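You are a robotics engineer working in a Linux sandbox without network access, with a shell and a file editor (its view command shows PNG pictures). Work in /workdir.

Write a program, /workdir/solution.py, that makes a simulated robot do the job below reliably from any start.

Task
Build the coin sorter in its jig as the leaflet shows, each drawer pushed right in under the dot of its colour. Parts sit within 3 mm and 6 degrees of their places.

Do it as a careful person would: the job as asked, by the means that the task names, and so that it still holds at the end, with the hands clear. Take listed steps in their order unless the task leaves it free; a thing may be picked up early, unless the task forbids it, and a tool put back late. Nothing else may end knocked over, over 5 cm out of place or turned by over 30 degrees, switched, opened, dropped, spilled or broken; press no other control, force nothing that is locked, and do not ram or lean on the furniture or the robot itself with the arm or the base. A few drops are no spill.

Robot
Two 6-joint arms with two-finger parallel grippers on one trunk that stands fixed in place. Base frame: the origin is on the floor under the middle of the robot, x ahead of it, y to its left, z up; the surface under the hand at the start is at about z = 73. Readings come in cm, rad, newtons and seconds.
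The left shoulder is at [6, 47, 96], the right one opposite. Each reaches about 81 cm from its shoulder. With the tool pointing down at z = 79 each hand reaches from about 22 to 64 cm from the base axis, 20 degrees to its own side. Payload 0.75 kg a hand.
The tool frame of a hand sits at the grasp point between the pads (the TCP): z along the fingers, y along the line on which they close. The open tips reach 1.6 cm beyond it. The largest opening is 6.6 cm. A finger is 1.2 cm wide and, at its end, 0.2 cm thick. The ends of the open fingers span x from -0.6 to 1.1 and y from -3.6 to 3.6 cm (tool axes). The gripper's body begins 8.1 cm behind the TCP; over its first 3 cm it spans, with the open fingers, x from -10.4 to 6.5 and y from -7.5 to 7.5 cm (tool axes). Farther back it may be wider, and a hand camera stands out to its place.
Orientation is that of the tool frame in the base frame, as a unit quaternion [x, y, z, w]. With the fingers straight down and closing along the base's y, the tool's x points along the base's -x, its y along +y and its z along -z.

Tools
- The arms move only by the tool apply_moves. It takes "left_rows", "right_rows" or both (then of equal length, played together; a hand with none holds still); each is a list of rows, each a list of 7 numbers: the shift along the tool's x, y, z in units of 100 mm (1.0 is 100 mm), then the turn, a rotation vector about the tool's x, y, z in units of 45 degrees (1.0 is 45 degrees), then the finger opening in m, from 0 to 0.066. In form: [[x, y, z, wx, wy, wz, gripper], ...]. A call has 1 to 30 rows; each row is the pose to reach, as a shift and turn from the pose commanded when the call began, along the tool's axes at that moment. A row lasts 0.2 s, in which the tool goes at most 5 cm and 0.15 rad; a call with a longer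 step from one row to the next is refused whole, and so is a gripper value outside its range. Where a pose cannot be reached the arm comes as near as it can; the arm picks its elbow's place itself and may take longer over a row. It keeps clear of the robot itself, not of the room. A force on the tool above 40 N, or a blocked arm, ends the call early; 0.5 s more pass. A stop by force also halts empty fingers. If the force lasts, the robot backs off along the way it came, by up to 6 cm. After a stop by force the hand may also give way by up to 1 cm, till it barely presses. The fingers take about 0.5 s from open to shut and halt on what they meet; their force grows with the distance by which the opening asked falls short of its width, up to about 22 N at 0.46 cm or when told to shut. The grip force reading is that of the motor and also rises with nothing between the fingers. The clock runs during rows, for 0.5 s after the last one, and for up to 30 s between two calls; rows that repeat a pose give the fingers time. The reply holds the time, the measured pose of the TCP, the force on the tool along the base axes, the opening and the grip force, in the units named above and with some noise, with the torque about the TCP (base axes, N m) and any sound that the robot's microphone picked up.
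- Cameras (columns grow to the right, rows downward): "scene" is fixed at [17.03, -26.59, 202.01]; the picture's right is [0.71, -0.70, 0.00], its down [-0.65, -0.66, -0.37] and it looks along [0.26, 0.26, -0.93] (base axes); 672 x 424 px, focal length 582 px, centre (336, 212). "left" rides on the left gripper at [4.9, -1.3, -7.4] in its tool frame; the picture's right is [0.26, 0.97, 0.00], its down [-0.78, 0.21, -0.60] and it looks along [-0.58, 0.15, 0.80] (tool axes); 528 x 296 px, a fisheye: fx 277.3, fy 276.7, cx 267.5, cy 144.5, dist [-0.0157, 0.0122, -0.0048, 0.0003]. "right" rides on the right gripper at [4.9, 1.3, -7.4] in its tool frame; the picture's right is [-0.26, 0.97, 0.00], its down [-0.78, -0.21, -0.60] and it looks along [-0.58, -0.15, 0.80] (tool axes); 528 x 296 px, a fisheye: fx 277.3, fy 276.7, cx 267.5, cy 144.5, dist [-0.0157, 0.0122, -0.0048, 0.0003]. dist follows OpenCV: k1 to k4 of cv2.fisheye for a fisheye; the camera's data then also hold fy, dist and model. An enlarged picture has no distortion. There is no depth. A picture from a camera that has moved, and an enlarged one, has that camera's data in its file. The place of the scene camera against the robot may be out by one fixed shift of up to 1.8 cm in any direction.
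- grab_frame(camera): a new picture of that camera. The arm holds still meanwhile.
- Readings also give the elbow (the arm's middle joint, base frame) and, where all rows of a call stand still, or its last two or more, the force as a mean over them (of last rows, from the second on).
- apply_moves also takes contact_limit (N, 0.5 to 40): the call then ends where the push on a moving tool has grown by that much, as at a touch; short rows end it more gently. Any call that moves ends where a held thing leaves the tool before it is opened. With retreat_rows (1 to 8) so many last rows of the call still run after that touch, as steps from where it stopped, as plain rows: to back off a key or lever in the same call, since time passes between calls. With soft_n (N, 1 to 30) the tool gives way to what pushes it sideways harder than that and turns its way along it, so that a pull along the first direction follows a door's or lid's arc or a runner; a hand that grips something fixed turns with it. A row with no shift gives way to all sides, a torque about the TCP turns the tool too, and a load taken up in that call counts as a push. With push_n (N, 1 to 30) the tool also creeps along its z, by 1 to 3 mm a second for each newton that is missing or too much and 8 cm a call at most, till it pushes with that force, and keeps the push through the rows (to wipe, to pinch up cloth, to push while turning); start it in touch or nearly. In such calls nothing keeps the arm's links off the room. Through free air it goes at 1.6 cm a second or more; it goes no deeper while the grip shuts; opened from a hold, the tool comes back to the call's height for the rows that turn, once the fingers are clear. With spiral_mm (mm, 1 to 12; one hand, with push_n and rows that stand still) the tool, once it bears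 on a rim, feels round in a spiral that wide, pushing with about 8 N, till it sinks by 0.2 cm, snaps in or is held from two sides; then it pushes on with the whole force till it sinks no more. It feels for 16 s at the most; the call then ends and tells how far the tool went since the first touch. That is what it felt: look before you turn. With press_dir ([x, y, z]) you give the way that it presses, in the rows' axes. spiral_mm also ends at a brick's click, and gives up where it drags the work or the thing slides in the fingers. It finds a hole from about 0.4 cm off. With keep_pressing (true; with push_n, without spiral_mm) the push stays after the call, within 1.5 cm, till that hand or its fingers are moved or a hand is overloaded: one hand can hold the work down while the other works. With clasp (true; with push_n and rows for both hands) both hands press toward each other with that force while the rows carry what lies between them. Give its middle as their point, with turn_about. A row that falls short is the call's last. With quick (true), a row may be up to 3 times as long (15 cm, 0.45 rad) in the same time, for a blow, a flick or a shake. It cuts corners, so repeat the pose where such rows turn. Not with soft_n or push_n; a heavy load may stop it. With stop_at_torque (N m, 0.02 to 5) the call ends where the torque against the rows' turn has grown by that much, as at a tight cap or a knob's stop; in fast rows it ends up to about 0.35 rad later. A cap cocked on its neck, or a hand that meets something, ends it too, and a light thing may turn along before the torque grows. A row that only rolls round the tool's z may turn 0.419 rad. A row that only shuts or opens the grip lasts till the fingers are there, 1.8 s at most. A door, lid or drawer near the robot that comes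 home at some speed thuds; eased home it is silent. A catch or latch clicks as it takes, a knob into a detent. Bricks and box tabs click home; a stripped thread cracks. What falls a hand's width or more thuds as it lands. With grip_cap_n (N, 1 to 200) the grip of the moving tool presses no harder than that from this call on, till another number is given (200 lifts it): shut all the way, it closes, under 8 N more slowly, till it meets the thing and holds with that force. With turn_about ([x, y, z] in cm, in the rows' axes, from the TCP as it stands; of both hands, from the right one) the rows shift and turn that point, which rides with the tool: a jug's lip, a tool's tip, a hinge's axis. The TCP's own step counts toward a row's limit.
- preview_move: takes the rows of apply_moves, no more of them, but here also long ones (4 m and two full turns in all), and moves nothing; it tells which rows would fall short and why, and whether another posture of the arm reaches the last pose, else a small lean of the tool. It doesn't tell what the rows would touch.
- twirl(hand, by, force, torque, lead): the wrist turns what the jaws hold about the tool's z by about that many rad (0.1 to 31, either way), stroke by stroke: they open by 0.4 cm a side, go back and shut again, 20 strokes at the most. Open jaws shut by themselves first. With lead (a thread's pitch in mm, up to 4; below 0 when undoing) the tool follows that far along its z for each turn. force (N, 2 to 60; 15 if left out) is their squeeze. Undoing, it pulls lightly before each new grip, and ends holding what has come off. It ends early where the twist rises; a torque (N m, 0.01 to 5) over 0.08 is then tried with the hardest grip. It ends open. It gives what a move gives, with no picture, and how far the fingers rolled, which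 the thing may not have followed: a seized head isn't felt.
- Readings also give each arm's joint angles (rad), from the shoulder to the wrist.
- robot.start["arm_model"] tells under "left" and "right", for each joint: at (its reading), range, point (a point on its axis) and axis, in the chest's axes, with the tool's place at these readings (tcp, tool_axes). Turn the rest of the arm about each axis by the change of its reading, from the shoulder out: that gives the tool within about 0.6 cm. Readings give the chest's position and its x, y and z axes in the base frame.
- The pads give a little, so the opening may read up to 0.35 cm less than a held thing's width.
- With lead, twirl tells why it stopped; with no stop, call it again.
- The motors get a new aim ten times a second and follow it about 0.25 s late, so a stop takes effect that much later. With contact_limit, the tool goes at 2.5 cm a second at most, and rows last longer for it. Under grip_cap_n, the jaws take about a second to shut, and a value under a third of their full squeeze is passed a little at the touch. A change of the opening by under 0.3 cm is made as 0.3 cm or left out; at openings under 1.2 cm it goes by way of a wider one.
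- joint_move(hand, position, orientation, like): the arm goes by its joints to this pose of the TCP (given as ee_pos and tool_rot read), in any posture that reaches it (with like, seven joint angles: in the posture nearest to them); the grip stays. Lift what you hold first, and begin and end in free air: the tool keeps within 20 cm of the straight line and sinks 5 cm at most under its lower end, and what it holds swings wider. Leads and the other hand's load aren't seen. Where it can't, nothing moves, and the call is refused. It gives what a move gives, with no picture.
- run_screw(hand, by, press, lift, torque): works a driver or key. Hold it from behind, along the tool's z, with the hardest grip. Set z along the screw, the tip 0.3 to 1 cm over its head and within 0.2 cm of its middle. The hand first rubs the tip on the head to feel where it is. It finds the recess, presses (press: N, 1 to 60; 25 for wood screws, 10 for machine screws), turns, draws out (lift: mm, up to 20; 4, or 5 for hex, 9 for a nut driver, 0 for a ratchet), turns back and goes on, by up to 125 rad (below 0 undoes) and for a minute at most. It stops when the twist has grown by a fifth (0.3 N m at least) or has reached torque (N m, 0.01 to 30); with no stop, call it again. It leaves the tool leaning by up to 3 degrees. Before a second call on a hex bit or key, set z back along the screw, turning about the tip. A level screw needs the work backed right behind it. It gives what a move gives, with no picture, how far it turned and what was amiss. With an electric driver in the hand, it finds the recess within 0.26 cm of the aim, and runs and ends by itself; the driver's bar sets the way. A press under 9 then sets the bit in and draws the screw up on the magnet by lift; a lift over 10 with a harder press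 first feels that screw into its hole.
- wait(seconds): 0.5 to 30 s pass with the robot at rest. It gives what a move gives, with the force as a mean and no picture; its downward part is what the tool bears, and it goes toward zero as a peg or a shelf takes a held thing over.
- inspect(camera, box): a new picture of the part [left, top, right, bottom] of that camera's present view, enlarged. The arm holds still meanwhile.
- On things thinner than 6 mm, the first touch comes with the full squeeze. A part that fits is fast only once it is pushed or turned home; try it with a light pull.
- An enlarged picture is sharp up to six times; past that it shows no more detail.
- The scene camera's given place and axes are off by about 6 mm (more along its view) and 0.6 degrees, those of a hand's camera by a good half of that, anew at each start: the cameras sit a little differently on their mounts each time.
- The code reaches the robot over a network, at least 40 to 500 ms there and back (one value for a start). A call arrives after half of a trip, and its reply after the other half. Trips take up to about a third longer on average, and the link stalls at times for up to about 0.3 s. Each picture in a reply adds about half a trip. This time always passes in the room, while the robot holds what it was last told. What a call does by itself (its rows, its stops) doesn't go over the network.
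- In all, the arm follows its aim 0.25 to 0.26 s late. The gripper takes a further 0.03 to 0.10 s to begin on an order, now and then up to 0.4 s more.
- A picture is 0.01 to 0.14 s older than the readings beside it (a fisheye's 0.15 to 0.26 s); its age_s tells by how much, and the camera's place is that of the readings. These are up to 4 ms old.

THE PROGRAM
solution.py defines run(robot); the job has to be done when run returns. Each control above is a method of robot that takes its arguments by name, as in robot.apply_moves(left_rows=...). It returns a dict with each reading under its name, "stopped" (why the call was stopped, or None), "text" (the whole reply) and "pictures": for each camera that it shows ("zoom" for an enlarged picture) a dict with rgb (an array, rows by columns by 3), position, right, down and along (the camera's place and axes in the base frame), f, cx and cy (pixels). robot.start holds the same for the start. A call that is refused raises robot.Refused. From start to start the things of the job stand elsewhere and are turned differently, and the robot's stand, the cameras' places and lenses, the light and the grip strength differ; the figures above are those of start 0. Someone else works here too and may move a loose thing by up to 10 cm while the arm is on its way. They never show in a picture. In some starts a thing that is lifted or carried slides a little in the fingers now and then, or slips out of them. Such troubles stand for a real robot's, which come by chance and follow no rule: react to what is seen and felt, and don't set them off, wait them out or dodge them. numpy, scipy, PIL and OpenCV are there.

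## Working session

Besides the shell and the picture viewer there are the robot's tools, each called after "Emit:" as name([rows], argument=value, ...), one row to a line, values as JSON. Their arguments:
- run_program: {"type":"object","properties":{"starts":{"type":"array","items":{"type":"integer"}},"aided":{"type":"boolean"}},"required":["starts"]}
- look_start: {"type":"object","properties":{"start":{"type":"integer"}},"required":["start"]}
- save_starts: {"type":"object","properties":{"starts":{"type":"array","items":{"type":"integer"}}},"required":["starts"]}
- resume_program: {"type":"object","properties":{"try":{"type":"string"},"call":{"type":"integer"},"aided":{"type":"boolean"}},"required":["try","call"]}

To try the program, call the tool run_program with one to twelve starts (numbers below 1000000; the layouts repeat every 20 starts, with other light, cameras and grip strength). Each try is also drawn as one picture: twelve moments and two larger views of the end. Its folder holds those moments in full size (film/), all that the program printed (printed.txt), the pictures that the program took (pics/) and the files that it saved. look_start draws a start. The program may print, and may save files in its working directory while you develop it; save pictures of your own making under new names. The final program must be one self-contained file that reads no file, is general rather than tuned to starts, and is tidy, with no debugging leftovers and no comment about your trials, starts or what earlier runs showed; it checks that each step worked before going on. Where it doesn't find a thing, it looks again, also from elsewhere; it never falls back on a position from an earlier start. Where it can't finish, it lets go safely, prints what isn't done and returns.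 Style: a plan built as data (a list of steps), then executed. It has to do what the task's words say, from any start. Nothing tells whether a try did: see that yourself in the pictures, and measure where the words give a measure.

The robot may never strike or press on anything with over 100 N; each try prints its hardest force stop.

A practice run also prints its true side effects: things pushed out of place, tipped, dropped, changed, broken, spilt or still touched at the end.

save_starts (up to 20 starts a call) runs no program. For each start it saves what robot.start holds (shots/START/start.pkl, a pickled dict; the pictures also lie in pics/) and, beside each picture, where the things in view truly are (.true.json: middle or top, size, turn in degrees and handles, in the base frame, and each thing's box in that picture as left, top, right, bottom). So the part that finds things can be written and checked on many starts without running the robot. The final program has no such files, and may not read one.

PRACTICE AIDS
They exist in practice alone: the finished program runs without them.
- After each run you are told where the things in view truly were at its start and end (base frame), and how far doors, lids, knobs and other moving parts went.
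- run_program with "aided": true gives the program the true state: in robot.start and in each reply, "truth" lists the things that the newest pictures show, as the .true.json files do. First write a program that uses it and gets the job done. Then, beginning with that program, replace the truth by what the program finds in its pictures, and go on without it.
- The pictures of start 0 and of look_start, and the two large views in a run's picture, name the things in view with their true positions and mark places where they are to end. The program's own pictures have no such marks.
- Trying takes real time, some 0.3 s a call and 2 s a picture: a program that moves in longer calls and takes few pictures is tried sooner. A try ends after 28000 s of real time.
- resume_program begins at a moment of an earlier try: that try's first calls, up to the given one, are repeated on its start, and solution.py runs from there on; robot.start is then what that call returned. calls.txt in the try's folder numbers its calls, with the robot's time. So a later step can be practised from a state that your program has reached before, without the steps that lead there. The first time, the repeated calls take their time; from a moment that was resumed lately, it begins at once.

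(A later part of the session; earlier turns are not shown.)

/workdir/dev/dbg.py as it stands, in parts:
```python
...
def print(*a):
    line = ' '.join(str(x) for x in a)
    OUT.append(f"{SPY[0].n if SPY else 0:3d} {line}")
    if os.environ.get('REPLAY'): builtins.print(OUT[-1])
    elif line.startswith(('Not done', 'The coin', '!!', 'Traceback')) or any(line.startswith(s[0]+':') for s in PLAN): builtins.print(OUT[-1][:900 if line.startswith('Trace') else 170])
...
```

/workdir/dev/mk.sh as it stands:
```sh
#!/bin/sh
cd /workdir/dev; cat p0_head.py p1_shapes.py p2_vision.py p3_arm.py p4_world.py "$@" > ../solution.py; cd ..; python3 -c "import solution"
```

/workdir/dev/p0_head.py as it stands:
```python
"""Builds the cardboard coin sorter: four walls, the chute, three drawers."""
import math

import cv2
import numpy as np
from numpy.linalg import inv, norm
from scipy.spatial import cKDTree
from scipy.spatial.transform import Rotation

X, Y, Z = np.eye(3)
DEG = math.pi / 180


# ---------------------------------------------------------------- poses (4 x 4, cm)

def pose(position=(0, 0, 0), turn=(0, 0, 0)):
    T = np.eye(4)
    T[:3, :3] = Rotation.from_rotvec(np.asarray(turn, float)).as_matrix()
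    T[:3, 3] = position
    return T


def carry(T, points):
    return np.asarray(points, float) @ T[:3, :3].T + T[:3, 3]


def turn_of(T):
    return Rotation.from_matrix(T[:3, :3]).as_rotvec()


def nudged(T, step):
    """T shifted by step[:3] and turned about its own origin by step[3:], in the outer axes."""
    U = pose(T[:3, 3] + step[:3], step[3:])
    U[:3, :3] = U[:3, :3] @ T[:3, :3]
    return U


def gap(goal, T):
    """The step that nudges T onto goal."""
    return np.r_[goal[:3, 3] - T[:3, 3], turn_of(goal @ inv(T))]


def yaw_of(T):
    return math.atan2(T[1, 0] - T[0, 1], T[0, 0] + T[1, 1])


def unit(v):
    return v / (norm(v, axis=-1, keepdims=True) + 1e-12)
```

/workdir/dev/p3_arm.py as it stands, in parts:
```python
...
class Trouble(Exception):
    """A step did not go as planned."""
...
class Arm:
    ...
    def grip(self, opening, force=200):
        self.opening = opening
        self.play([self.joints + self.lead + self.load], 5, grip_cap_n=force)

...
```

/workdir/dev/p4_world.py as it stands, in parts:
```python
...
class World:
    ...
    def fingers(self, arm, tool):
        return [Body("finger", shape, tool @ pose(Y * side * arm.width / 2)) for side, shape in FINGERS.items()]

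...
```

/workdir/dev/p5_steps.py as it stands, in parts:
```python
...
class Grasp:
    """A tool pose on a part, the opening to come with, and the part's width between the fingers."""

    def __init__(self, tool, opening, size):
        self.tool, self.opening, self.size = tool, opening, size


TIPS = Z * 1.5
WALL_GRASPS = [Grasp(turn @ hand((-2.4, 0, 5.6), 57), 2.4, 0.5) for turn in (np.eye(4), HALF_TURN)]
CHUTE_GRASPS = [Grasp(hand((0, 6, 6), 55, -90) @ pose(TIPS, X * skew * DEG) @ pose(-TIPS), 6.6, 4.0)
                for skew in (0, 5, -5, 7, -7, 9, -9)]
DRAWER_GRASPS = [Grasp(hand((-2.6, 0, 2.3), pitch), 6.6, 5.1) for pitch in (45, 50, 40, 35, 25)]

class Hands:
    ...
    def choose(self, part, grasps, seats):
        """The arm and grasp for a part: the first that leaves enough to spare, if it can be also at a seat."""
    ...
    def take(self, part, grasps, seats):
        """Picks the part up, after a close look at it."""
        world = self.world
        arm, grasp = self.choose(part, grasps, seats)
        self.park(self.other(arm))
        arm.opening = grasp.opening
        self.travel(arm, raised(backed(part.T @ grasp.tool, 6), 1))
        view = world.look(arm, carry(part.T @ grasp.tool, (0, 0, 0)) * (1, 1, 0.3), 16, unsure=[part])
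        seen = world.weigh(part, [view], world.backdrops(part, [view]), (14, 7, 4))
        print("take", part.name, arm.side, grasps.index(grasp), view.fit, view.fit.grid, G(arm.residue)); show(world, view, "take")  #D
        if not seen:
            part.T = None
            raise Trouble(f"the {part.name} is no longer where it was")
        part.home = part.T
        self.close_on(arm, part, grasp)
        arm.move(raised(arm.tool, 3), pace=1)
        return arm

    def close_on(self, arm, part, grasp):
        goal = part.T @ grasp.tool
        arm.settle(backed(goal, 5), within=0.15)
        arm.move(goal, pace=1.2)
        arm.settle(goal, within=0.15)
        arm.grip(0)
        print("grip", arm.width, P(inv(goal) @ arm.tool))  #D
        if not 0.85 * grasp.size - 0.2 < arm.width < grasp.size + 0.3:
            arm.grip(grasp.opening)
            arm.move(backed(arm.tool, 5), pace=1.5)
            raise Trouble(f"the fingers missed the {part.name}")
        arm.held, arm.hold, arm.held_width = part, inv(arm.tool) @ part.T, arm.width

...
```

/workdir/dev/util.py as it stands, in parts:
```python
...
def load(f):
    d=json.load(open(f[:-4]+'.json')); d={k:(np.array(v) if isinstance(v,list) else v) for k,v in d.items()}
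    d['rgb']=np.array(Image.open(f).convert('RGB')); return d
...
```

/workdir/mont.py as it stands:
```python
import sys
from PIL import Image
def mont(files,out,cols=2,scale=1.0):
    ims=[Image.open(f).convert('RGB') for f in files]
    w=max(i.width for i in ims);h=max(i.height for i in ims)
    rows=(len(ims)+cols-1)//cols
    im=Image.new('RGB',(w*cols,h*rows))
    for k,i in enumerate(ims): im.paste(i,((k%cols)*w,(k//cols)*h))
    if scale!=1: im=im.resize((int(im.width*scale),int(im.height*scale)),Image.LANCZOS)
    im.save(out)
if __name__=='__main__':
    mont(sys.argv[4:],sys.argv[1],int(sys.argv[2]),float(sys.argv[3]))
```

Emit:
run_program(starts=[15])

```text
start 15: the program ran to its end; ended at 132 s after 56 calls; force stops 0; side effects: none; picture: runs/016_start15/film.png
truly, at the start (base frame, cm): sorter wall middle [52.0, 6.0, 78.9], turned -90.0 degrees; sorter wall middle [52.0, 10.2, 78.9], turned -90.0 degrees; sorter wall middle [52.0, 14.4, 78.9], turned -90.0 degrees; sorter wall middle [52.0, 18.6, 78.9], turned -90.0 degrees; coin chute middle [65.0, 8.5, 79.8], turned -90.0 degrees; white coin drawer middle [45.9, -36.5, 76.8], turned -90.0 degrees; yellow coin drawer middle [58.9, -32.0, 76.8], turned -90.0 degrees; red coin drawer middle [45.9, -27.5, 76.8], turned -90.0 degrees; sorter plinth middle [53.0, -10.0, 76.5], turned -90.0 degrees; sorter board middle [54.0, -10.0, 74.7], turned -90.0 degrees
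truly, at the end (base frame, cm): sorter wall middle [52.0, 6.0, 78.9], turned -90.0 degrees; sorter wall middle [52.0, 10.2, 78.9], turned -90.0 degrees; sorter wall middle [52.0, 14.4, 78.9], turned -90.0 degrees; sorter wall middle [52.0, 18.6, 78.9], turned -90.0 degrees; coin chute middle [65.0, 8.5, 79.8], turned -90.0 degrees; white coin drawer middle [46.1, -36.4, 76.8], turned -89.0 degrees; yellow coin drawer middle [59.2, -31.9, 76.8], turned -90.0 degrees; red coin drawer middle [46.1, -27.4, 76.8], turned -90.0 degrees; sorter plinth middle [53.0, -10.0, 76.5], turned -90.0 degrees; sorter board middle [54.0, -10.0, 74.7], turned -90.0 degrees; sorter leaflet middle [80.5, -10.0, 86.3], turned -90.0 degrees
red drawer 3 5.05 2.3 61.6
red drawer 3 5.05 2.2 63.4
red drawer 5 5.0 5.9 65.1
red drawer 5 5.0 5.1 66.9
red drawer 7 5.0 5.7 68.6
red drawer 7 5.0 5.8 70.4
red drawer again 3 5.03 3.8 75.1
white drawer 7 5.0 5.5 88.0
white drawer 7 5.0 6.3 89.8
white drawer 9 5.0 6.1 91.5
white drawer 9 5.0 5.8 93.3
white drawer 11 4.96 8.6 95.1
white drawer 11 4.96 8.6 96.8
white drawer again 3 5.05 2.3 101.5
yellow drawer 10 4.96 7.3 115.1
yellow drawer 10 4.96 8.2 116.8
yellow drawer 13 4.93 12.1 118.6
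yellow drawer 13 4.93 11.7 120.4
yellow drawer 16 4.9 15.8 122.2
yellow drawer 16 4.9 15.0 123.9
yellow drawer again 3 5.05 1.6 128.6
```

```bash
cd /workdir/dev; python3 - <<'E'
s=open('p5_steps.py').read()
s=s.replace('''    """A tool pose on a part, the opening to come with, and the part's width between the fingers."""

    def __init__(self, tool, opening, size):
        self.tool, self.opening, self.size = tool, opening, size''','''    """A tool pose on a part, the opening to come with, the part's width there, and the squeeze that it bears."""

    def __init__(self, tool, opening, size, force=200):
        self.tool, self.opening, self.size, self.force = tool, opening, size, force''')
s=s.replace("pose(-TIPS), 6.6, 4.0)","pose(-TIPS), 6.6, 4.0, 20)")
s=s.replace("pitch), 6.6, 5.1)","pitch), 6.6, 5.1, 11)")
s=s.replace("        arm.grip(0)\n","        arm.grip(0, grasp.force)\n")
s=s.replace("if not 0.85 * grasp.size - 0.2 < arm.width < grasp.size + 0.3:","if abs(arm.width - grasp.size) > 0.3:")
s=s.replace('''        world = self.world
        arm, grasp = self.choose(part, grasps, seats)''','''        world = self.world
        if part.T is None:
            raise Trouble(f"the {part.name} is not to be seen")
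        arm, grasp = self.choose(part, grasps, seats)''')
open('p5_steps.py','w').write(s)
E
./mk.sh p5_steps.py dbg.py
```

```text
(no output)
```

Emit:
run_program(starts=[15,3,4,6,8,9])

```text
start 15: the program ran to its end; ended at 403 s after 193 calls; force stops 0; side effects: sorter chute is still touched; picture: runs/017_start15/film.png
truly, at the start (base frame, cm): sorter wall middle [52.0, 6.0, 78.9], turned -90.0 degrees; sorter wall middle [52.0, 10.2, 78.9], turned -90.0 degrees; sorter wall middle [52.0, 14.4, 78.9], turned -90.0 degrees; sorter wall middle [52.0, 18.6, 78.9], turned -90.0 degrees; coin chute middle [65.0, 8.5, 79.8], turned -90.0 degrees; white coin drawer middle [45.9, -36.5, 76.8], turned -90.0 degrees; yellow coin drawer middle [58.9, -32.0, 76.8], turned -90.0 degrees; red coin drawer middle [45.9, -27.5, 76.8], turned -90.0 degrees; sorter plinth middle [53.0, -10.0, 76.5], turned -90.0 degrees; sorter board middle [54.0, -10.0, 74.7], turned -90.0 degrees
truly, at the end (base frame, cm): sorter wall middle [53.0, -19.2, 80.2], turned 90.0 degrees; sorter wall middle [49.6, -14.1, 79.6], turned 48.0 degrees; sorter wall middle [51.9, -8.1, 77.0], turned 15.0 degrees; sorter wall middle [53.0, -1.2, 79.6], turned -90.0 degrees; coin chute middle [54.1, -7.8, 89.1], turned -79.0 degrees; white coin drawer middle [45.9, -36.5, 76.8], turned -90.0 degrees; yellow coin drawer middle [58.9, -32.0, 76.8], turned -90.0 degrees; red coin drawer middle [45.9, -27.5, 76.8], turned -90.0 degrees; sorter plinth middle [53.0, -9.9, 76.5], turned -90.0 degrees; sorter board middle [54.0, -10.0, 74.7], turned -90.0 degrees; sorter leaflet middle [80.5, -10.0, 86.3], turned -90.0 degrees
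167 set the chute into the notches: the left arm fell short
185 set the chute into the notches: the left arm can't reach that far
189 set the chute into the notches: the left arm has no clear way
193 set the chute into the notches: the left arm has no clear way
193 Not done: set the chute into the notches; push in the red drawer; push in the yellow drawer; push in the white drawer; clear the hands

start 3: the program ran to its end; ended at 2 s after 5 calls; force stops 0; side effects: none; picture: runs/017_start3/film.png
truly, at the start (base frame, cm): sorter wall middle [52.0, 11.0, 78.9], turned -90.0 degrees; sorter wall middle [52.0, 15.2, 78.9], turned -90.0 degrees; sorter wall middle [52.0, 19.4, 78.9], turned -90.0 degrees; sorter wall middle [52.0, 23.6, 78.9], turned -90.0 degrees; coin chute middle [65.0, 13.5, 79.8], turned -90.0 degrees; white coin drawer middle [45.9, -31.5, 76.8], turned -90.0 degrees; yellow coin drawer middle [58.9, -27.0, 76.8], turned -90.0 degrees; red coin drawer middle [45.9, -22.5, 76.8], turned -90.0 degrees; sorter plinth middle [53.0, -5.0, 76.5], turned -90.0 degrees; sorter board middle [54.0, -5.0, 74.7], turned -90.0 degrees
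truly, at the end (base frame, cm): sorter wall middle [52.0, 11.0, 78.9], turned -90.0 degrees; sorter wall middle [52.0, 15.2, 78.9], turned -90.0 degrees; sorter wall middle [52.0, 19.4, 78.9], turned -90.0 degrees; sorter wall middle [52.0, 23.6, 78.9], turned -90.0 degrees; coin chute middle [65.0, 13.5, 79.8], turned -90.0 degrees; white coin drawer middle [45.9, -31.5, 76.8], turned -90.0 degrees; yellow coin drawer middle [58.9, -27.0, 76.8], turned -90.0 degrees; red coin drawer middle [45.9, -22.5, 76.8], turned -90.0 degrees; sorter plinth middle [53.0, -5.0, 76.5], turned -90.0 degrees; sorter board middle [54.0, -5.0, 74.7], turned -90.0 degrees
  1 find the kit: 0.0661 is not a number from 0 to 0.066
  1 find the kit: 0.0661 is not a number from 0 to 0.066
  1 find the kit: 0.0661 is not a number from 0 to 0.066
  1 find the kit: 0.0661 is not a number from 0 to 0.066
  1 Not done: find the kit; stand wall 1 in its slot; stand wall 2 in its slot; stand wall 3 in its slot; stand wall 4 in its slot; set the chute into the notches; push i

start 4: the program ran to its end; ended at 570 s after 269 calls; force stops 0; side effects: none; picture: runs/017_start4/film.png
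truly, at the start (base frame, cm): sorter wall middle [52.0, 16.0, 78.9], turned -90.0 degrees; sorter wall middle [52.0, 20.2, 78.9], turned -90.0 degrees; sorter wall middle [52.0, 24.4, 78.9], turned -90.0 degrees; sorter wall middle [52.0, 28.6, 78.9], turned -90.0 degrees; coin chute middle [65.0, 18.5, 79.8], turned -90.0 degrees; white coin drawer middle [45.8, -26.5, 76.8], turned -90.0 degrees; yellow coin drawer middle [58.8, -22.0, 76.8], turned -90.0 degrees; red coin drawer middle [45.8, -17.5, 76.8], turned -90.0 degrees; sorter plinth middle [53.0, 0.0, 76.5], turned -90.0 degrees; sorter board middle [54.0, 0.0, 74.7], turned -90.0 degrees
truly, at the end (base frame, cm): sorter wall middle [53.1, -8.8, 79.6], turned 90.0 degrees; sorter wall middle [53.1, -3.0, 79.6], turned -90.0 degrees; sorter wall middle [53.1, 2.9, 79.6], turned -89.0 degrees; sorter wall middle [53.1, 8.6, 79.6], turned -90.0 degrees; coin chute middle [53.1, 0.0, 85.8], turned -90.0 degrees; white coin drawer middle [52.7, 5.7, 78.6], turned -90.0 degrees; yellow coin drawer middle [52.7, -0.1, 78.6], turned -89.0 degrees; red coin drawer middle [52.7, -5.9, 78.6], turned -90.0 degrees
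245 push in the white drawer: the right arm has no clear way
269 The coin sorter is built.

start 6: the program ran to its end; ended at 540 s after 285 calls; force stops 0; side effects: none; picture: runs/017_start6/film.png
truly, at the start (base frame, cm): sorter wall middle [52.0, 16.0, 78.9], turned -90.0 degrees; sorter wall middle [52.0, 20.2, 78.9], turned -90.0 degrees; sorter wall middle [52.0, 24.4, 78.9], turned -90.0 degrees; sorter wall middle [52.0, 28.6, 78.9], turned -90.0 degrees; coin chute middle [65.0, 18.5, 79.8], turned -90.0 degrees; white coin drawer middle [45.9, -26.5, 76.8], turned -90.0 degrees; yellow coin drawer middle [58.9, -22.0, 76.8], turned -90.0 degrees; red coin drawer middle [45.9, -17.5, 76.8], turned -90.0 degrees; sorter plinth middle [53.0, 0.0, 76.5], turned -90.0 degrees; sorter board middle [54.0, 0.0, 74.7], turned -90.0 degrees
truly, at the end (base frame, cm): sorter wall middle [53.1, -8.7, 79.6], turned 90.0 degrees; sorter wall middle [53.1, -2.9, 79.6], turned -90.0 degrees; sorter wall middle [53.1, 2.9, 79.6], turned -90.0 degrees; sorter wall middle [53.1, 8.7, 79.6], turned -90.0 degrees; coin chute middle [53.1, 0.0, 85.8], turned -90.0 degrees; white coin drawer middle [52.7, 5.8, 78.6], turned -90.0 degrees; yellow coin drawer middle [52.7, -0.1, 78.6], turned -90.0 degrees; red coin drawer middle [52.7, -5.9, 78.6], turned -90.0 degrees
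258 push in the white drawer: the right arm has no clear way
285 The coin sorter is built.

start 8: the program ran to its end; ended at 472 s after 228 calls; force stops 1, the hardest at 40 N; side effects: sorter yellow broken; sorter base was pushed out of place; sorter yellow is still touched; picture: runs/017_start8/film.png
truly, at the start (base frame, cm): sorter wall middle [52.0, 16.0, 78.9], turned -90.0 degrees; sorter wall middle [52.0, 20.2, 78.9], turned -90.0 degrees; sorter wall middle [52.0, 24.4, 78.9], turned -90.0 degrees; sorter wall middle [52.0, 28.6, 78.9], turned -90.0 degrees; coin chute middle [65.0, 18.5, 79.8], turned -90.0 degrees; white coin drawer middle [45.9, -26.5, 76.8], turned -90.0 degrees; yellow coin drawer middle [58.9, -22.0, 76.8], turned -90.0 degrees; red coin drawer middle [45.9, -17.5, 76.8], turned -90.0 degrees; sorter plinth middle [53.0, 0.0, 76.5], turned -90.0 degrees; sorter board middle [54.0, 0.0, 74.7], turned -90.0 degrees
truly, at the end (base frame, cm): sorter wall middle [58.3, -12.4, 80.6], turned 109.0 degrees; sorter wall middle [56.4, -6.9, 80.6], turned -71.0 degrees; sorter wall middle [54.6, -1.4, 80.6], turned -72.0 degrees; sorter wall middle [52.7, 4.1, 80.6], turned -71.0 degrees; coin chute middle [55.5, -4.1, 86.8], turned -71.0 degrees; white coin drawer middle [46.3, -26.1, 76.8], turned -90.0 degrees; yellow coin drawer middle [51.3, -22.0, 98.7], turned -90.0 degrees; red coin drawer middle [56.5, -9.9, 79.6], turned -72.0 degrees; sorter plinth middle [55.5, -4.1, 77.5], turned -71.0 degrees; sorter board middle [54.8, 0.4, 74.7], turned -90.0 degrees
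215 !! apply_moves stopped in row 12 (right hand): the force on the tool passed its limit at 40 N (the readings are from after the stop); the commanded pose is now the me
215 push in the yellow drawer: the right arm was stopped: stopped in row 12 (right hand): the force on the tool passed its limit at 40 N (the readings are from after the 
219 !! apply_moves None | right joints allow a turn about the tool's z of: [2.967, -2.967] / heard: thud / stops so far: 1, the hardest at 40 N
228 Traceback (Traceback (most recent call last):
  File "solution.py", line 1477, in run
    try: (experiment if 'experiment' in globals() else _run)(spy)
         ~~~~~~~~~~~~~~~~~~~~~~~~~~~~~~~~~~~~~~~~~~~~~~~~~~~^^^^^
  File "solution.py", line 1428, in run
    builder.recover()
    ~~~~~~~~~~~~~~~^^
  File "solution.py", line 1407, in recover
    self.survey()
    ~~~~~~~~~~~^^
  File "solution.py", line 1201, in survey
    if part.T is not None and not world.weigh(part, views, world.backdrops(part, views), (7, 4)):
                                  ~~~~~~~~~~~^^^^^^^^^^^^^^^^^^^^^^^^^^^^^^^^^^^^^^^^^^^^^^^^^^^
  File "solution.py", line 932, in weigh
    gained = np.concatenate(gained)
ValueError: need at least one array to concatenate

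start 9: the program ran to its end; ended at 657 s after 315 calls; force stops 0; side effects: none; picture: runs/017_start9/film.png
truly, at the start (base frame, cm): sorter wall middle [52.0, 16.0, 78.9], turned -90.0 degrees; sorter wall middle [52.0, 20.2, 78.9], turned -90.0 degrees; sorter wall middle [52.0, 24.4, 78.9], turned -90.0 degrees; sorter wall middle [52.0, 28.6, 78.9], turned -90.0 degrees; coin chute middle [65.0, 18.5, 79.8], turned -90.0 degrees; white coin drawer middle [45.9, -26.5, 76.8], turned -90.0 degrees; yellow coin drawer middle [58.9, -22.0, 76.8], turned -90.0 degrees; red coin drawer middle [45.9, -17.5, 76.8], turned -90.0 degrees; sorter plinth middle [53.0, 0.0, 76.5], turned -90.0 degrees; sorter board middle [54.0, 0.0, 74.7], turned -90.0 degrees
truly, at the end (base frame, cm): sorter wall middle [53.1, -8.7, 79.6], turned 90.0 degrees; sorter wall middle [53.1, -2.9, 79.6], turned -90.0 degrees; sorter wall middle [53.1, 2.8, 79.6], turned -90.0 degrees; sorter wall middle [53.1, 8.7, 79.6], turned -90.0 degrees; coin chute middle [53.1, 0.0, 85.8], turned -90.0 degrees; white coin drawer middle [52.5, 5.7, 78.6], turned -91.0 degrees; yellow coin drawer middle [52.7, -0.1, 78.6], turned -89.0 degrees; red coin drawer middle [52.7, -5.9, 78.6], turned -90.0 degrees
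256 push in the yellow drawer: the yellow drawer does not go home
315 The coin sorter is built.
```

```bash
cd /workdir/runs; sed -n '/STEP set the chute/,$p' 017_start15/debug.txt | cut -c1-250; echo; sed -n '/STEP push in the yellow/,$p' 017_start8/debug.txt | cut -c1-250
```

```text
156 STEP set the chute into the notches
159     chute 152 points, 76% 21879 0.97 [11.05 18.51  0.02] [ 0.2  -0.2   0.17]
159 take chute left 6 376 points, 76% 188 points, 88% [-0.16  0.05 -0.07] [ 0.34 -0.2  -0.05] [v33]
164 grip 3.96 [ 0.22  0.04 -0.04] [-0.34  0.17 -0.18]
166 held [(315 points, 78%, 161 points, 85%)] [-0.12  0.05 -0.05] [ 0.24 -0.2   0.04] 153 points, 74% slid [0.41 0.03 0.06] [-0.04 -1.74  3.11] at [11.4  18.71  2.29] [ 0.4  -1.41  3.38] [v34]
167 set the chute into the notches: the left arm fell short
170 POOR LOOK 160 points, 32% 134 points, 100%
170 POOR LOOK 160 points, 32% 134 points, 100%
170 held [(160 points, 32%, 134 points, 100%)] [0. 0. 0.] [0. 0. 0.] 14 points, 10% slid [0.04 0.1  0.06] [ 0.87  1.18 -0.23] at [ 0.66  2.64 14.44] [ 0.94 -1.56  0.85]
170   wider 35 points, 23% slid [-1.47  1.07 -0.87] [ 9.11 -3.49 -6.77] [v35]
173 POOR LOOK 232 points, 52% 61 points, 79%
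173 POOR LOOK 233 points, 52% 62 points, 79%
174 held [(233 points, 52%, 62 points, 79%), (553 points, 64%, 69 points, 53%)] [0. 0. 0.] [0. 0. 0.] 12 points, 3% slid [-0.12  0.4   0.09] [ 1.02 -0.52  1.64] at [-2.34 -0.12 11.28] [0.66 0.82 1.08]
174   wider 24 points, 7% slid [-0.12  0.71  0.59] [-1.87 -3.82  4.05] [v36] [v37]
180       down [ 0.28 -0.11  3.16] [-1.08 -0.52  0.47] [ 8.3  4.3 19.4]
181 POOR LOOK 102 points, 48% 53 points, 64%
181 POOR LOOK 88 points, 44% 8 points, 10%
182 POOR LOOK 467 points, 55% 79 points, 54%
182 POOR LOOK 463 points, 55% 80 points, 54%
182 held [(88 points, 44%, 8 points, 10%), (463 points, 55%, 80 points, 54%)] [0. 0. 0.] [0. 0. 0.] 51 points, 13% slid [ 0.07  0.38 -0.45] [-0.69 -5.34 -2.37] at [-0.65  0.26  8.71] [-1.73 -5.88 -1.85]
182   wider 70 points, 21% slid [ 1.45  0.33 -0.31] [ -0.32 -10.3    3.61] [v38] [v39]
182 RESULT chute 0 [1.73 0.22 2.85] [ -1.36 -10.78   4.18]
184 POOR LOOK 103 points, 48% 66 points, 78%
184 POOR LOOK 96 points, 49% 20 points, 22%
185 POOR LOOK 442 points, 57% 73 points, 51%
185 POOR LOOK 450 points, 57% 74 points, 52%
185 held [(96 points, 49%, 20 points, 22%), (450 points, 57%, 74 points, 52%)] [0. 0. 0.] [0. 0. 0.] 57 points, 20% slid [-0.11 -0.09  0.18] [-2.11 -1.04 -0.75] at [0.46 0.32 8.58] [ -2.26 -11.6    3.21]
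185   wider 69 points, 21% slid [ 1.81 -0.07 -0.01] [-4.07 -2.25 10.82] [v40] [v41]
185 set the chute into the notches: the left arm can't reach that far
189 held [(116 points, 82%, 101 points, 91%)] [ 0.04 -0.1  -0.01] [ 0.24  0.08 -0.18] 35 points, 39% slid [-0.06  0.01  0.1 ] [1.19 2.14 1.21] at [0.75 1.32 9.55] [-3.09 -9.62 13.86]
189   wider 42 points, 41% slid [-0.06 -1.1   1.47] [-12.82  -5.01  -2.22] [v42]
189 set the chute into the notches: the left arm has no clear way
193 held [(151 points, 67%, 115 points, 93%)] [ 0.03 -0.09  0.04] [ 0.26 -0.02 -0.13] 54 points, 43% slid [0.03 0.02 0.11] [-0.58 -0.57 -0.3 ] at [ 0.27  1.94 14.11] [-16.44 -18.94   8.77]
193   wider 63 points, 47% slid [ 1.48  0.48 -0.66] [1.65 0.57 9.71] [v43]
193 set the chute into the notches: the left arm has no clear way
193 Not done: set the chute into the notches; push in the red drawer; push in the yellow drawer; push in the white drawer; clear the hands

183 STEP push in the yellow drawer
185     yellow drawer 213 points, 86% 7916 0.93 [  5.51 -22.01   0.01] [-0.1   0.11  0.34]
185 take yellow drawer right 2 368 points, 84% 289 points, 89% [-0.04 -0.05  0.02] [-0.    0.36  0.12] [v42]
189 grip 4.97 [-0.09  0.11  0.21] [-0.27 -0.19 -0.02]
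192 held [(335 points, 76%, 192 points, 71%)] [0.02 0.02 0.01] [-0.07  0.13  0.03] 203 points, 86% slid [ 0.2  -0.03  0.08] [-0.18  0.8  -0.68] at [-11.85  -0.92   3.5 ] [-0.92  3.16  7.26] [v43]
197       hover [-5.29  0.22  0.53] [-0.38  2.97  7.92] [-1.3  0.  -3. ]
198       touch [-4.01  0.48  1.02] [0.18 2.8  7.91] [-5.1 -7.6  2.5]
199       swept [-3.77 -0.23  0.46] [-0.4   2.87  7.79] [0.6 6.  1.3]
200       turned [-3.1   0.08  0.74] [0.22 2.64 1.95] [-4.  -9.3  2.8]
201       lowered [-2.69  0.09  0.47] [0.15 2.77 0.17] [ -3.8 -10.4   2.8]
202       under [-1.14 -0.    0.13] [ 0.29  2.84 -0.35] [-3.9 -9.5  2.1]
203       in [ 0.17 -0.    0.11] [ 0.24  2.9  -0.32] [-6.1 -9.4  2.2]
204 held [(409 points, 79%, 223 points, 86%)] [ 0.03 -0.03  0.03] [0.04 0.09 0.05] 201 points, 82% slid [-0.07  0.02 -0.02] [-0.07  0.23 -0.32] at [-4.88 -0.02  2.13] [ 0.29  3.09 -0.61] [v44]
204 RESULT drawer 0 0.11505347289927226
209 front 514 points, 86% 110 points, 44% [-4.91 -0.14  0.22] [ 0.06 -9.12  1.1 ] [v45]
215 !! apply_moves stopped in row 12 (right hand): the force on the tool passed its limit at 40 N (the readings are from after the stop); the commanded pose is now the measured one | right joints allow a turn about the tool's z of: [1.222, -4.887] / 
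215 push in the yellow drawer: the right arm was stopped: stopped in row 12 (right hand): the force on the tool passed its limit at 40 N (the readings are from after the stop); the commanded pose is now the measured one
219 !! apply_moves None | right joints allow a turn about the tool's z of: [2.967, -2.967] / heard: thud / stops so far: 1, the hardest at 40 N
221 overview left 370 points, 36% 378 points, 97% [1.   0.93 1.  ] 204.3
223 overview left 379 points, 43% 303 points, 98% [0.9  0.84 0.9 ] 207.8
226 overview right 248 points, 27% 371 points, 100% [0.87 0.82 0.85] 208.3
228 overview right 233 points, 32% 265 points, 98% [0.8  0.76 0.79] 208.5
228 Traceback (Traceback (most recent call last):
  File "solution.py", line 1477, in run
    try: (experiment if 'experiment' in globals() else _run)(spy)
         ~~~~~~~~~~~~~~~~~~~~~~~~~~~~~~~~~~~~~~~~~~~~~~~~~~~^^^^^
  File "solution.py", line 1428, in run
    builder.recover()
    ~~~~~~~~~~~~~~~^^
  File "solution.py", line 1407, in recover
    self.survey()
    ~~~~~~~~~~~^^
  File "solution.py", line 1201, in survey
    if part.T is not None and not world.weigh(part, views, world.backdrops(part, views), (7, 4)):
                                  ~~~~~~~~~~~^^^^^^^^^^^^^^^^^^^^^^^^^^^^^^^^^^^^^^^^^^^^^^^^^^^
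  File "solution.py", line 932, in weigh
    gained = np.concatenate(gained)
ValueError: need at least one array to concatenate
```

View /workdir/runs/017_start15/film.png

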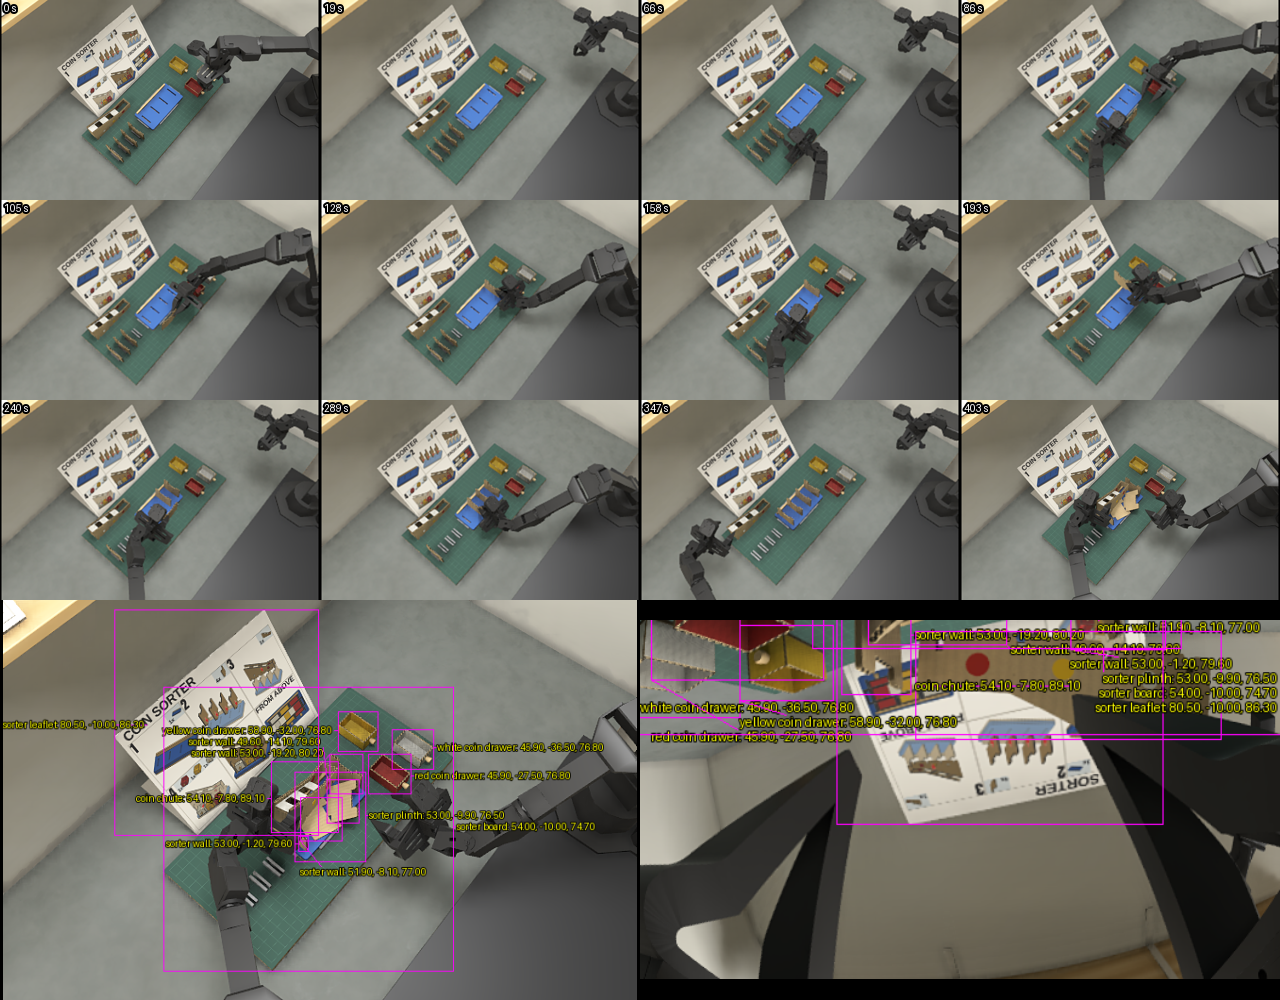

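View /workdir/runs/017_start8/film.png

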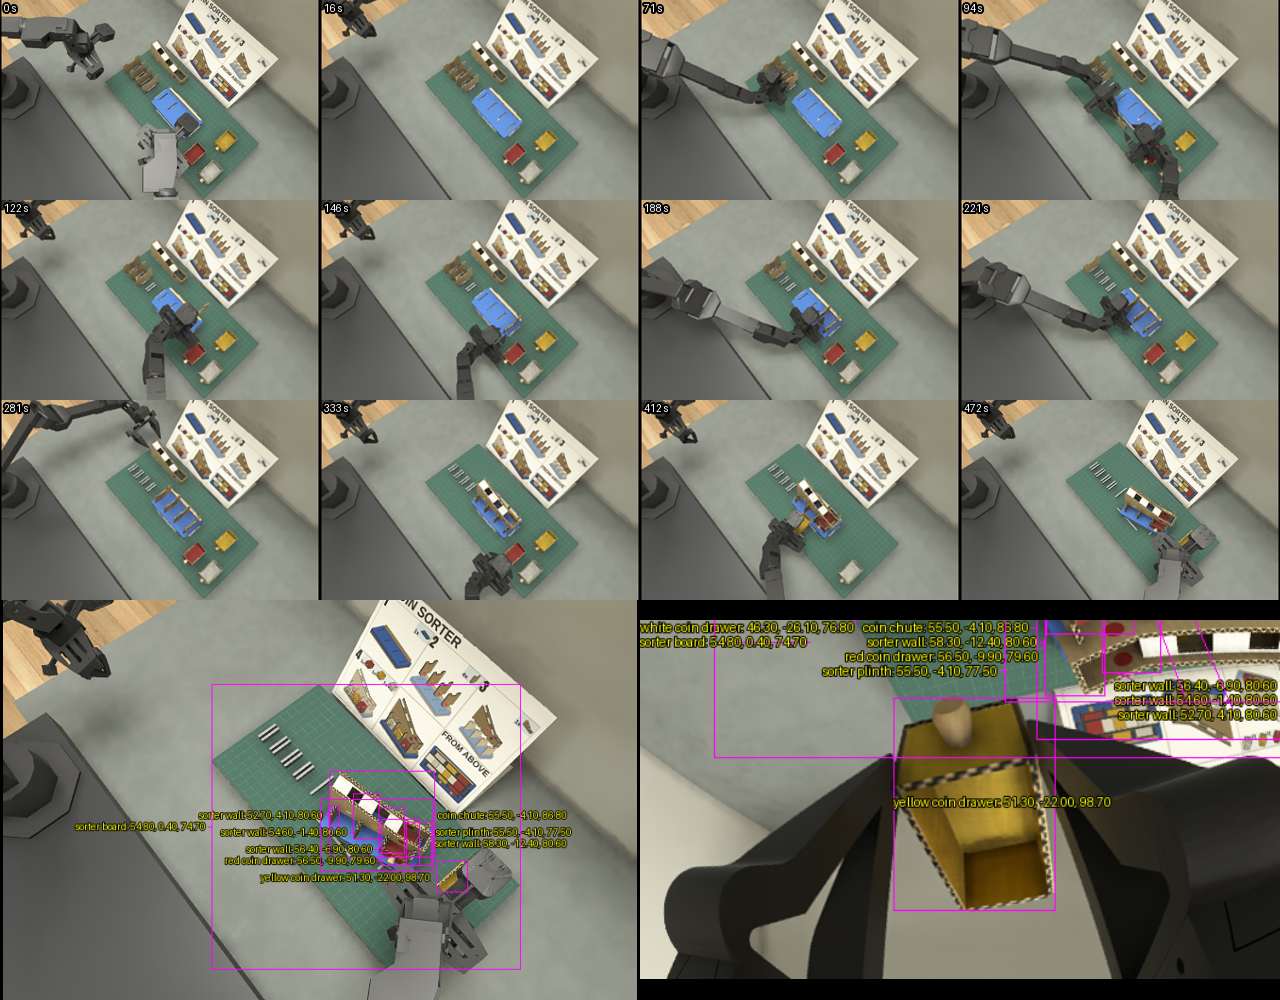

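```bash
cd /workdir; cat > /tmp/c.py <<'E'
import pickle,sys,glob,numpy as np
np.set_printoptions(suppress=True,precision=2,linewidth=200)
run,side,a,b=sys.argv[1],sys.argv[2],int(sys.argv[3]),int(sys.argv[4])
start,log=pickle.load(open(glob.glob(f'/workdir/runs/{run}*/log.pkl')[0],'rb'))
for k,(n,kw,o) in enumerate(log,1):
    if a<=k<=b:
        rows=kw.get(side+'_rows')
        print(k,n,len(rows) if rows else '', np.array(rows[-1]) if rows else '', 't',o.get('time'),'pos',o.get(side+'_ee_pos'),'w',o.get(side+'_width'),'F',o.get(side+'_wrist_force'),'q',o.get(side+'_joint angles'))
        if len(sys.argv)>5 and rows: print(np.array(rows)); print(o['text'][:1500])
E
python3 /tmp/c.py 017_start15 left 164 169; python3 /tmp/c.py 017_start15 left 167 167 v; python3 /tmp/c.py 017_start8 right 203 216; cd runs; python3 ../mont.py /tmp/m.png 3 0.8 017_start15/v034.jpg 017_start15/v035.jpg 017_start15/v037.jpg 017_start8/v044.jpg 017_start8/v045.jpg
```

```text
164 apply_moves 6 [-0. -0.  0. -0.  0. -0.  0.] t 357.1 pos [64.57, 14.58, 80.6] w 3.96 F [6.8, -1.2, 3.0] q [0.286, 1.164, 0.0, 0.752, 1.044, 1.005, -1.716]
165 apply_moves 4 [-0.4   0.07 -0.28 -0.02 -0.01  0.02  0.  ] t 358.5 pos [64.58, 14.69, 82.84] w 3.96 F [16.6, -5.5, -5.2] q [0.286, 1.122, 0.0, 0.756, 1.011, 1.028, -1.663]
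166 inspect   t None pos None w None F None q None
167 apply_moves 15 [-1.76 -1.33  0.83  0.07 -0.01  0.02  0.  ] t 363.6 pos [55.14, -1.75, 92.36] w 3.93 F [19.0, -3.5, 1.4] q [0.616, 0.904, 0.0, 0.862, 0.888, 0.819, -1.372]
168 apply_moves 5 [-0.14  0.04 -0.33 -0.    0.   -0.    0.  ] t 365.2 pos [53.9, -1.29, 94.78] w 4.0 F [16.0, -8.8, -0.7] q [0.62, 0.833, 0.0, 0.915, 0.878, 0.85, -1.349]
169 apply_moves   t 366.9 pos [53.89, -1.25, 94.8] w 4.0 F [14.0, -7.6, -1.1] q [0.618, 0.831, 0.0, 0.916, 0.876, 0.852, -1.347]
167 apply_moves 15 [-1.76 -1.33  0.83  0.07 -0.01  0.02  0.  ] t 363.6 pos [55.14, -1.75, 92.36] w 3.93 F [19.0, -3.5, 1.4] q [0.616, 0.904, 0.0, 0.862, 0.888, 0.819, -1.372]
[[-0.2   0.05 -0.13 -0.01 -0.01  0.01  0.  ]
 [-0.36  0.06 -0.25 -0.01 -0.    0.01  0.  ]
 [-0.52  0.08 -0.37 -0.01 -0.    0.01  0.  ]
 [-0.68  0.09 -0.5  -0.01  0.    0.01  0.  ]
 [-0.68  0.09 -0.5  -0.01  0.    0.01  0.  ]
 [-0.78 -0.05 -0.31  0.    0.    0.    0.  ]
 [-0.92 -0.18 -0.14  0.01  0.    0.    0.  ]
 [-1.04 -0.32  0.01  0.02  0.    0.    0.  ]
 [-1.17 -0.47  0.16  0.03  0.    0.01  0.  ]
 [-1.29 -0.63  0.31  0.03  0.    0.01  0.  ]
 [-1.42 -0.79  0.45  0.04 -0.    0.01  0.  ]
 [-1.53 -0.97  0.58  0.05 -0.    0.02  0.  ]
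 [-1.65 -1.14  0.71  0.06 -0.01  0.02  0.  ]
 [-1.76 -1.33  0.83  0.07 -0.01  0.02  0.  ]
 [-1.76 -1.33  0.83  0.07 -0.01  0.02  0.  ]]
time: 363.6
left_ee_pos: [55.14, -1.75, 92.36]
left_tool_rot: [0.621, 0.637, -0.265, 0.372]
left_wrist_force: [19.0, -3.5, 1.4]
left_moment: [0.25, -0.69, 0.26]
left_width: 3.93
left_gripper_force: 18.8
left_joint angles: [0.616, 0.904, 0.0, 0.862, 0.888, 0.819, -1.372]
left_elbow: [28.21, 31.17, 109.9]
right_ee_pos: [32.52, -48.02, 100.73]
right_tool_rot: [-0.019, 0.99, -0.018, 0.141]
right_wrist_force: [0.8, 0.0, 0.0]
right_moment: [0.0, -0.02, -0.02]
right_width: 2.81
right_gripper_force: 0.1
right_joint angles: [-0.021, -0.478, 0.0, 2.232, -0.026, 1.105, -0.052]
right_elbow: [-2.5, -46.81, 125.4]
left joints allow a turn about the tool's z of: [1.571, -4.363]
chest position: [0.01, -0.0, 96.0]
chest axes: [[1.0, 0.0, -0.0001], [0.0, 1.0, -0.0001], [0.0001, 0.0001, 1.0]]
203 apply_moves 4 [-0.11 -0.    0.09  0.   -0.    0.    0.  ] t 421.8 pos [46.21, 1.24, 79.51] w 4.97 F [-6.1, -9.4, 2.2] q [1.052, 0.956, 0.0, 1.094, -0.833, 0.836, 1.555]
204 inspect   t None pos None w None F None q None
205 apply_moves 2 [ 0.06  0.01  0.    0.    0.01 -0.01  0.  ] t 424.4 pos [46.16, 1.27, 79.4] w 4.97 F [-4.3, -8.5, 4.0] q [1.051, 0.96, 0.0, 1.089, -0.824, 0.84, 1.55]
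206 apply_moves 6 [ 0.    0.   -0.    0.   -0.   -0.    0.07] t 426.5 pos [45.99, 1.23, 79.1] w 6.58 F [-4.9, -9.4, 1.9] q [1.054, 0.967, 0.0, 1.086, -0.82, 0.846, 1.55]
207 apply_moves 4 [-0.11  0.04 -0.51 -0.01 -0.01  0.02  0.07] t 428.0 pos [43.61, 1.22, 81.6] w 6.58 F [4.9, 9.7, -3.7] q [1.093, 0.881, 0.0, 1.164, -0.815, 0.88, 1.564]
208 apply_moves 4 [ 0.3   0.01 -0.16 -0.02 -0.22 -0.    0.03] t 429.7 pos [40.24, 1.36, 81.07] w 4.39 F [4.7, 8.7, 0.8] q [1.192, 0.859, 0.0, 1.325, -1.117, 0.887, 1.915]
209 inspect   t None pos None w None F None q None
210 apply_moves 3 [ 0.22 -0.05  0.23  0.02  0.01 -0.02  0.03] t 432.5 pos [40.55, 1.45, 80.28] w 4.32 F [-3.9, -7.8, 3.5] q [1.189, 0.881, 0.0, 1.318, -1.148, 0.878, 1.95]
211 apply_moves 2 [ 0.07 -0.02  0.04  0.01  0.02 -0.01  0.03] t 433.6 pos [40.43, 1.5, 79.51] w 4.32 F [-4.8, -7.8, 4.0] q [1.189, 0.897, 0.0, 1.306, -1.133, 0.876, 1.939]
212 apply_moves 2 [-0.13  0.01 -0.09 -0.02 -0.02  0.02  0.03] t 434.7 pos [40.39, 1.29, 79.11] w 4.32 F [2.2, 8.9, 0.3] q [1.189, 0.899, 0.0, 1.319, -1.147, 0.866, 1.95]
213 apply_moves 2 [-0.06  0.03 -0.03 -0.   -0.    0.01  0.03] t 435.8 pos [40.41, 1.24, 79.1] w 4.32 F [-1.4, 0.5, 0.3] q [1.187, 0.899, 0.0, 1.319, -1.143, 0.866, 1.944]
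214 apply_moves 2 [-0.03  0.02 -0.02 -0.   -0.01  0.01  0.03] t 436.9 pos [40.6, 1.27, 79.39] w 4.32 F [-0.9, -0.8, -0.6] q [1.185, 0.895, 0.0, 1.314, -1.14, 0.871, 1.946]
215 apply_moves 12 [-0.25 -0.08  0.59  0.03  0.01 -0.03  0.03] t 440.1 pos [44.12, 2.39, 79.6] w 4.25 F [0.6, 2.5, -0.5] q [1.127, 0.962, 0.0, 1.162, -1.079, 0.853, 1.805]
216 apply_moves   t 442.0 pos [44.09, 2.38, 79.58] w 4.25 F [-0.1, 0.3, 0.1] q [1.127, 0.962, 0.0, 1.162, -1.079, 0.853, 1.805]
```

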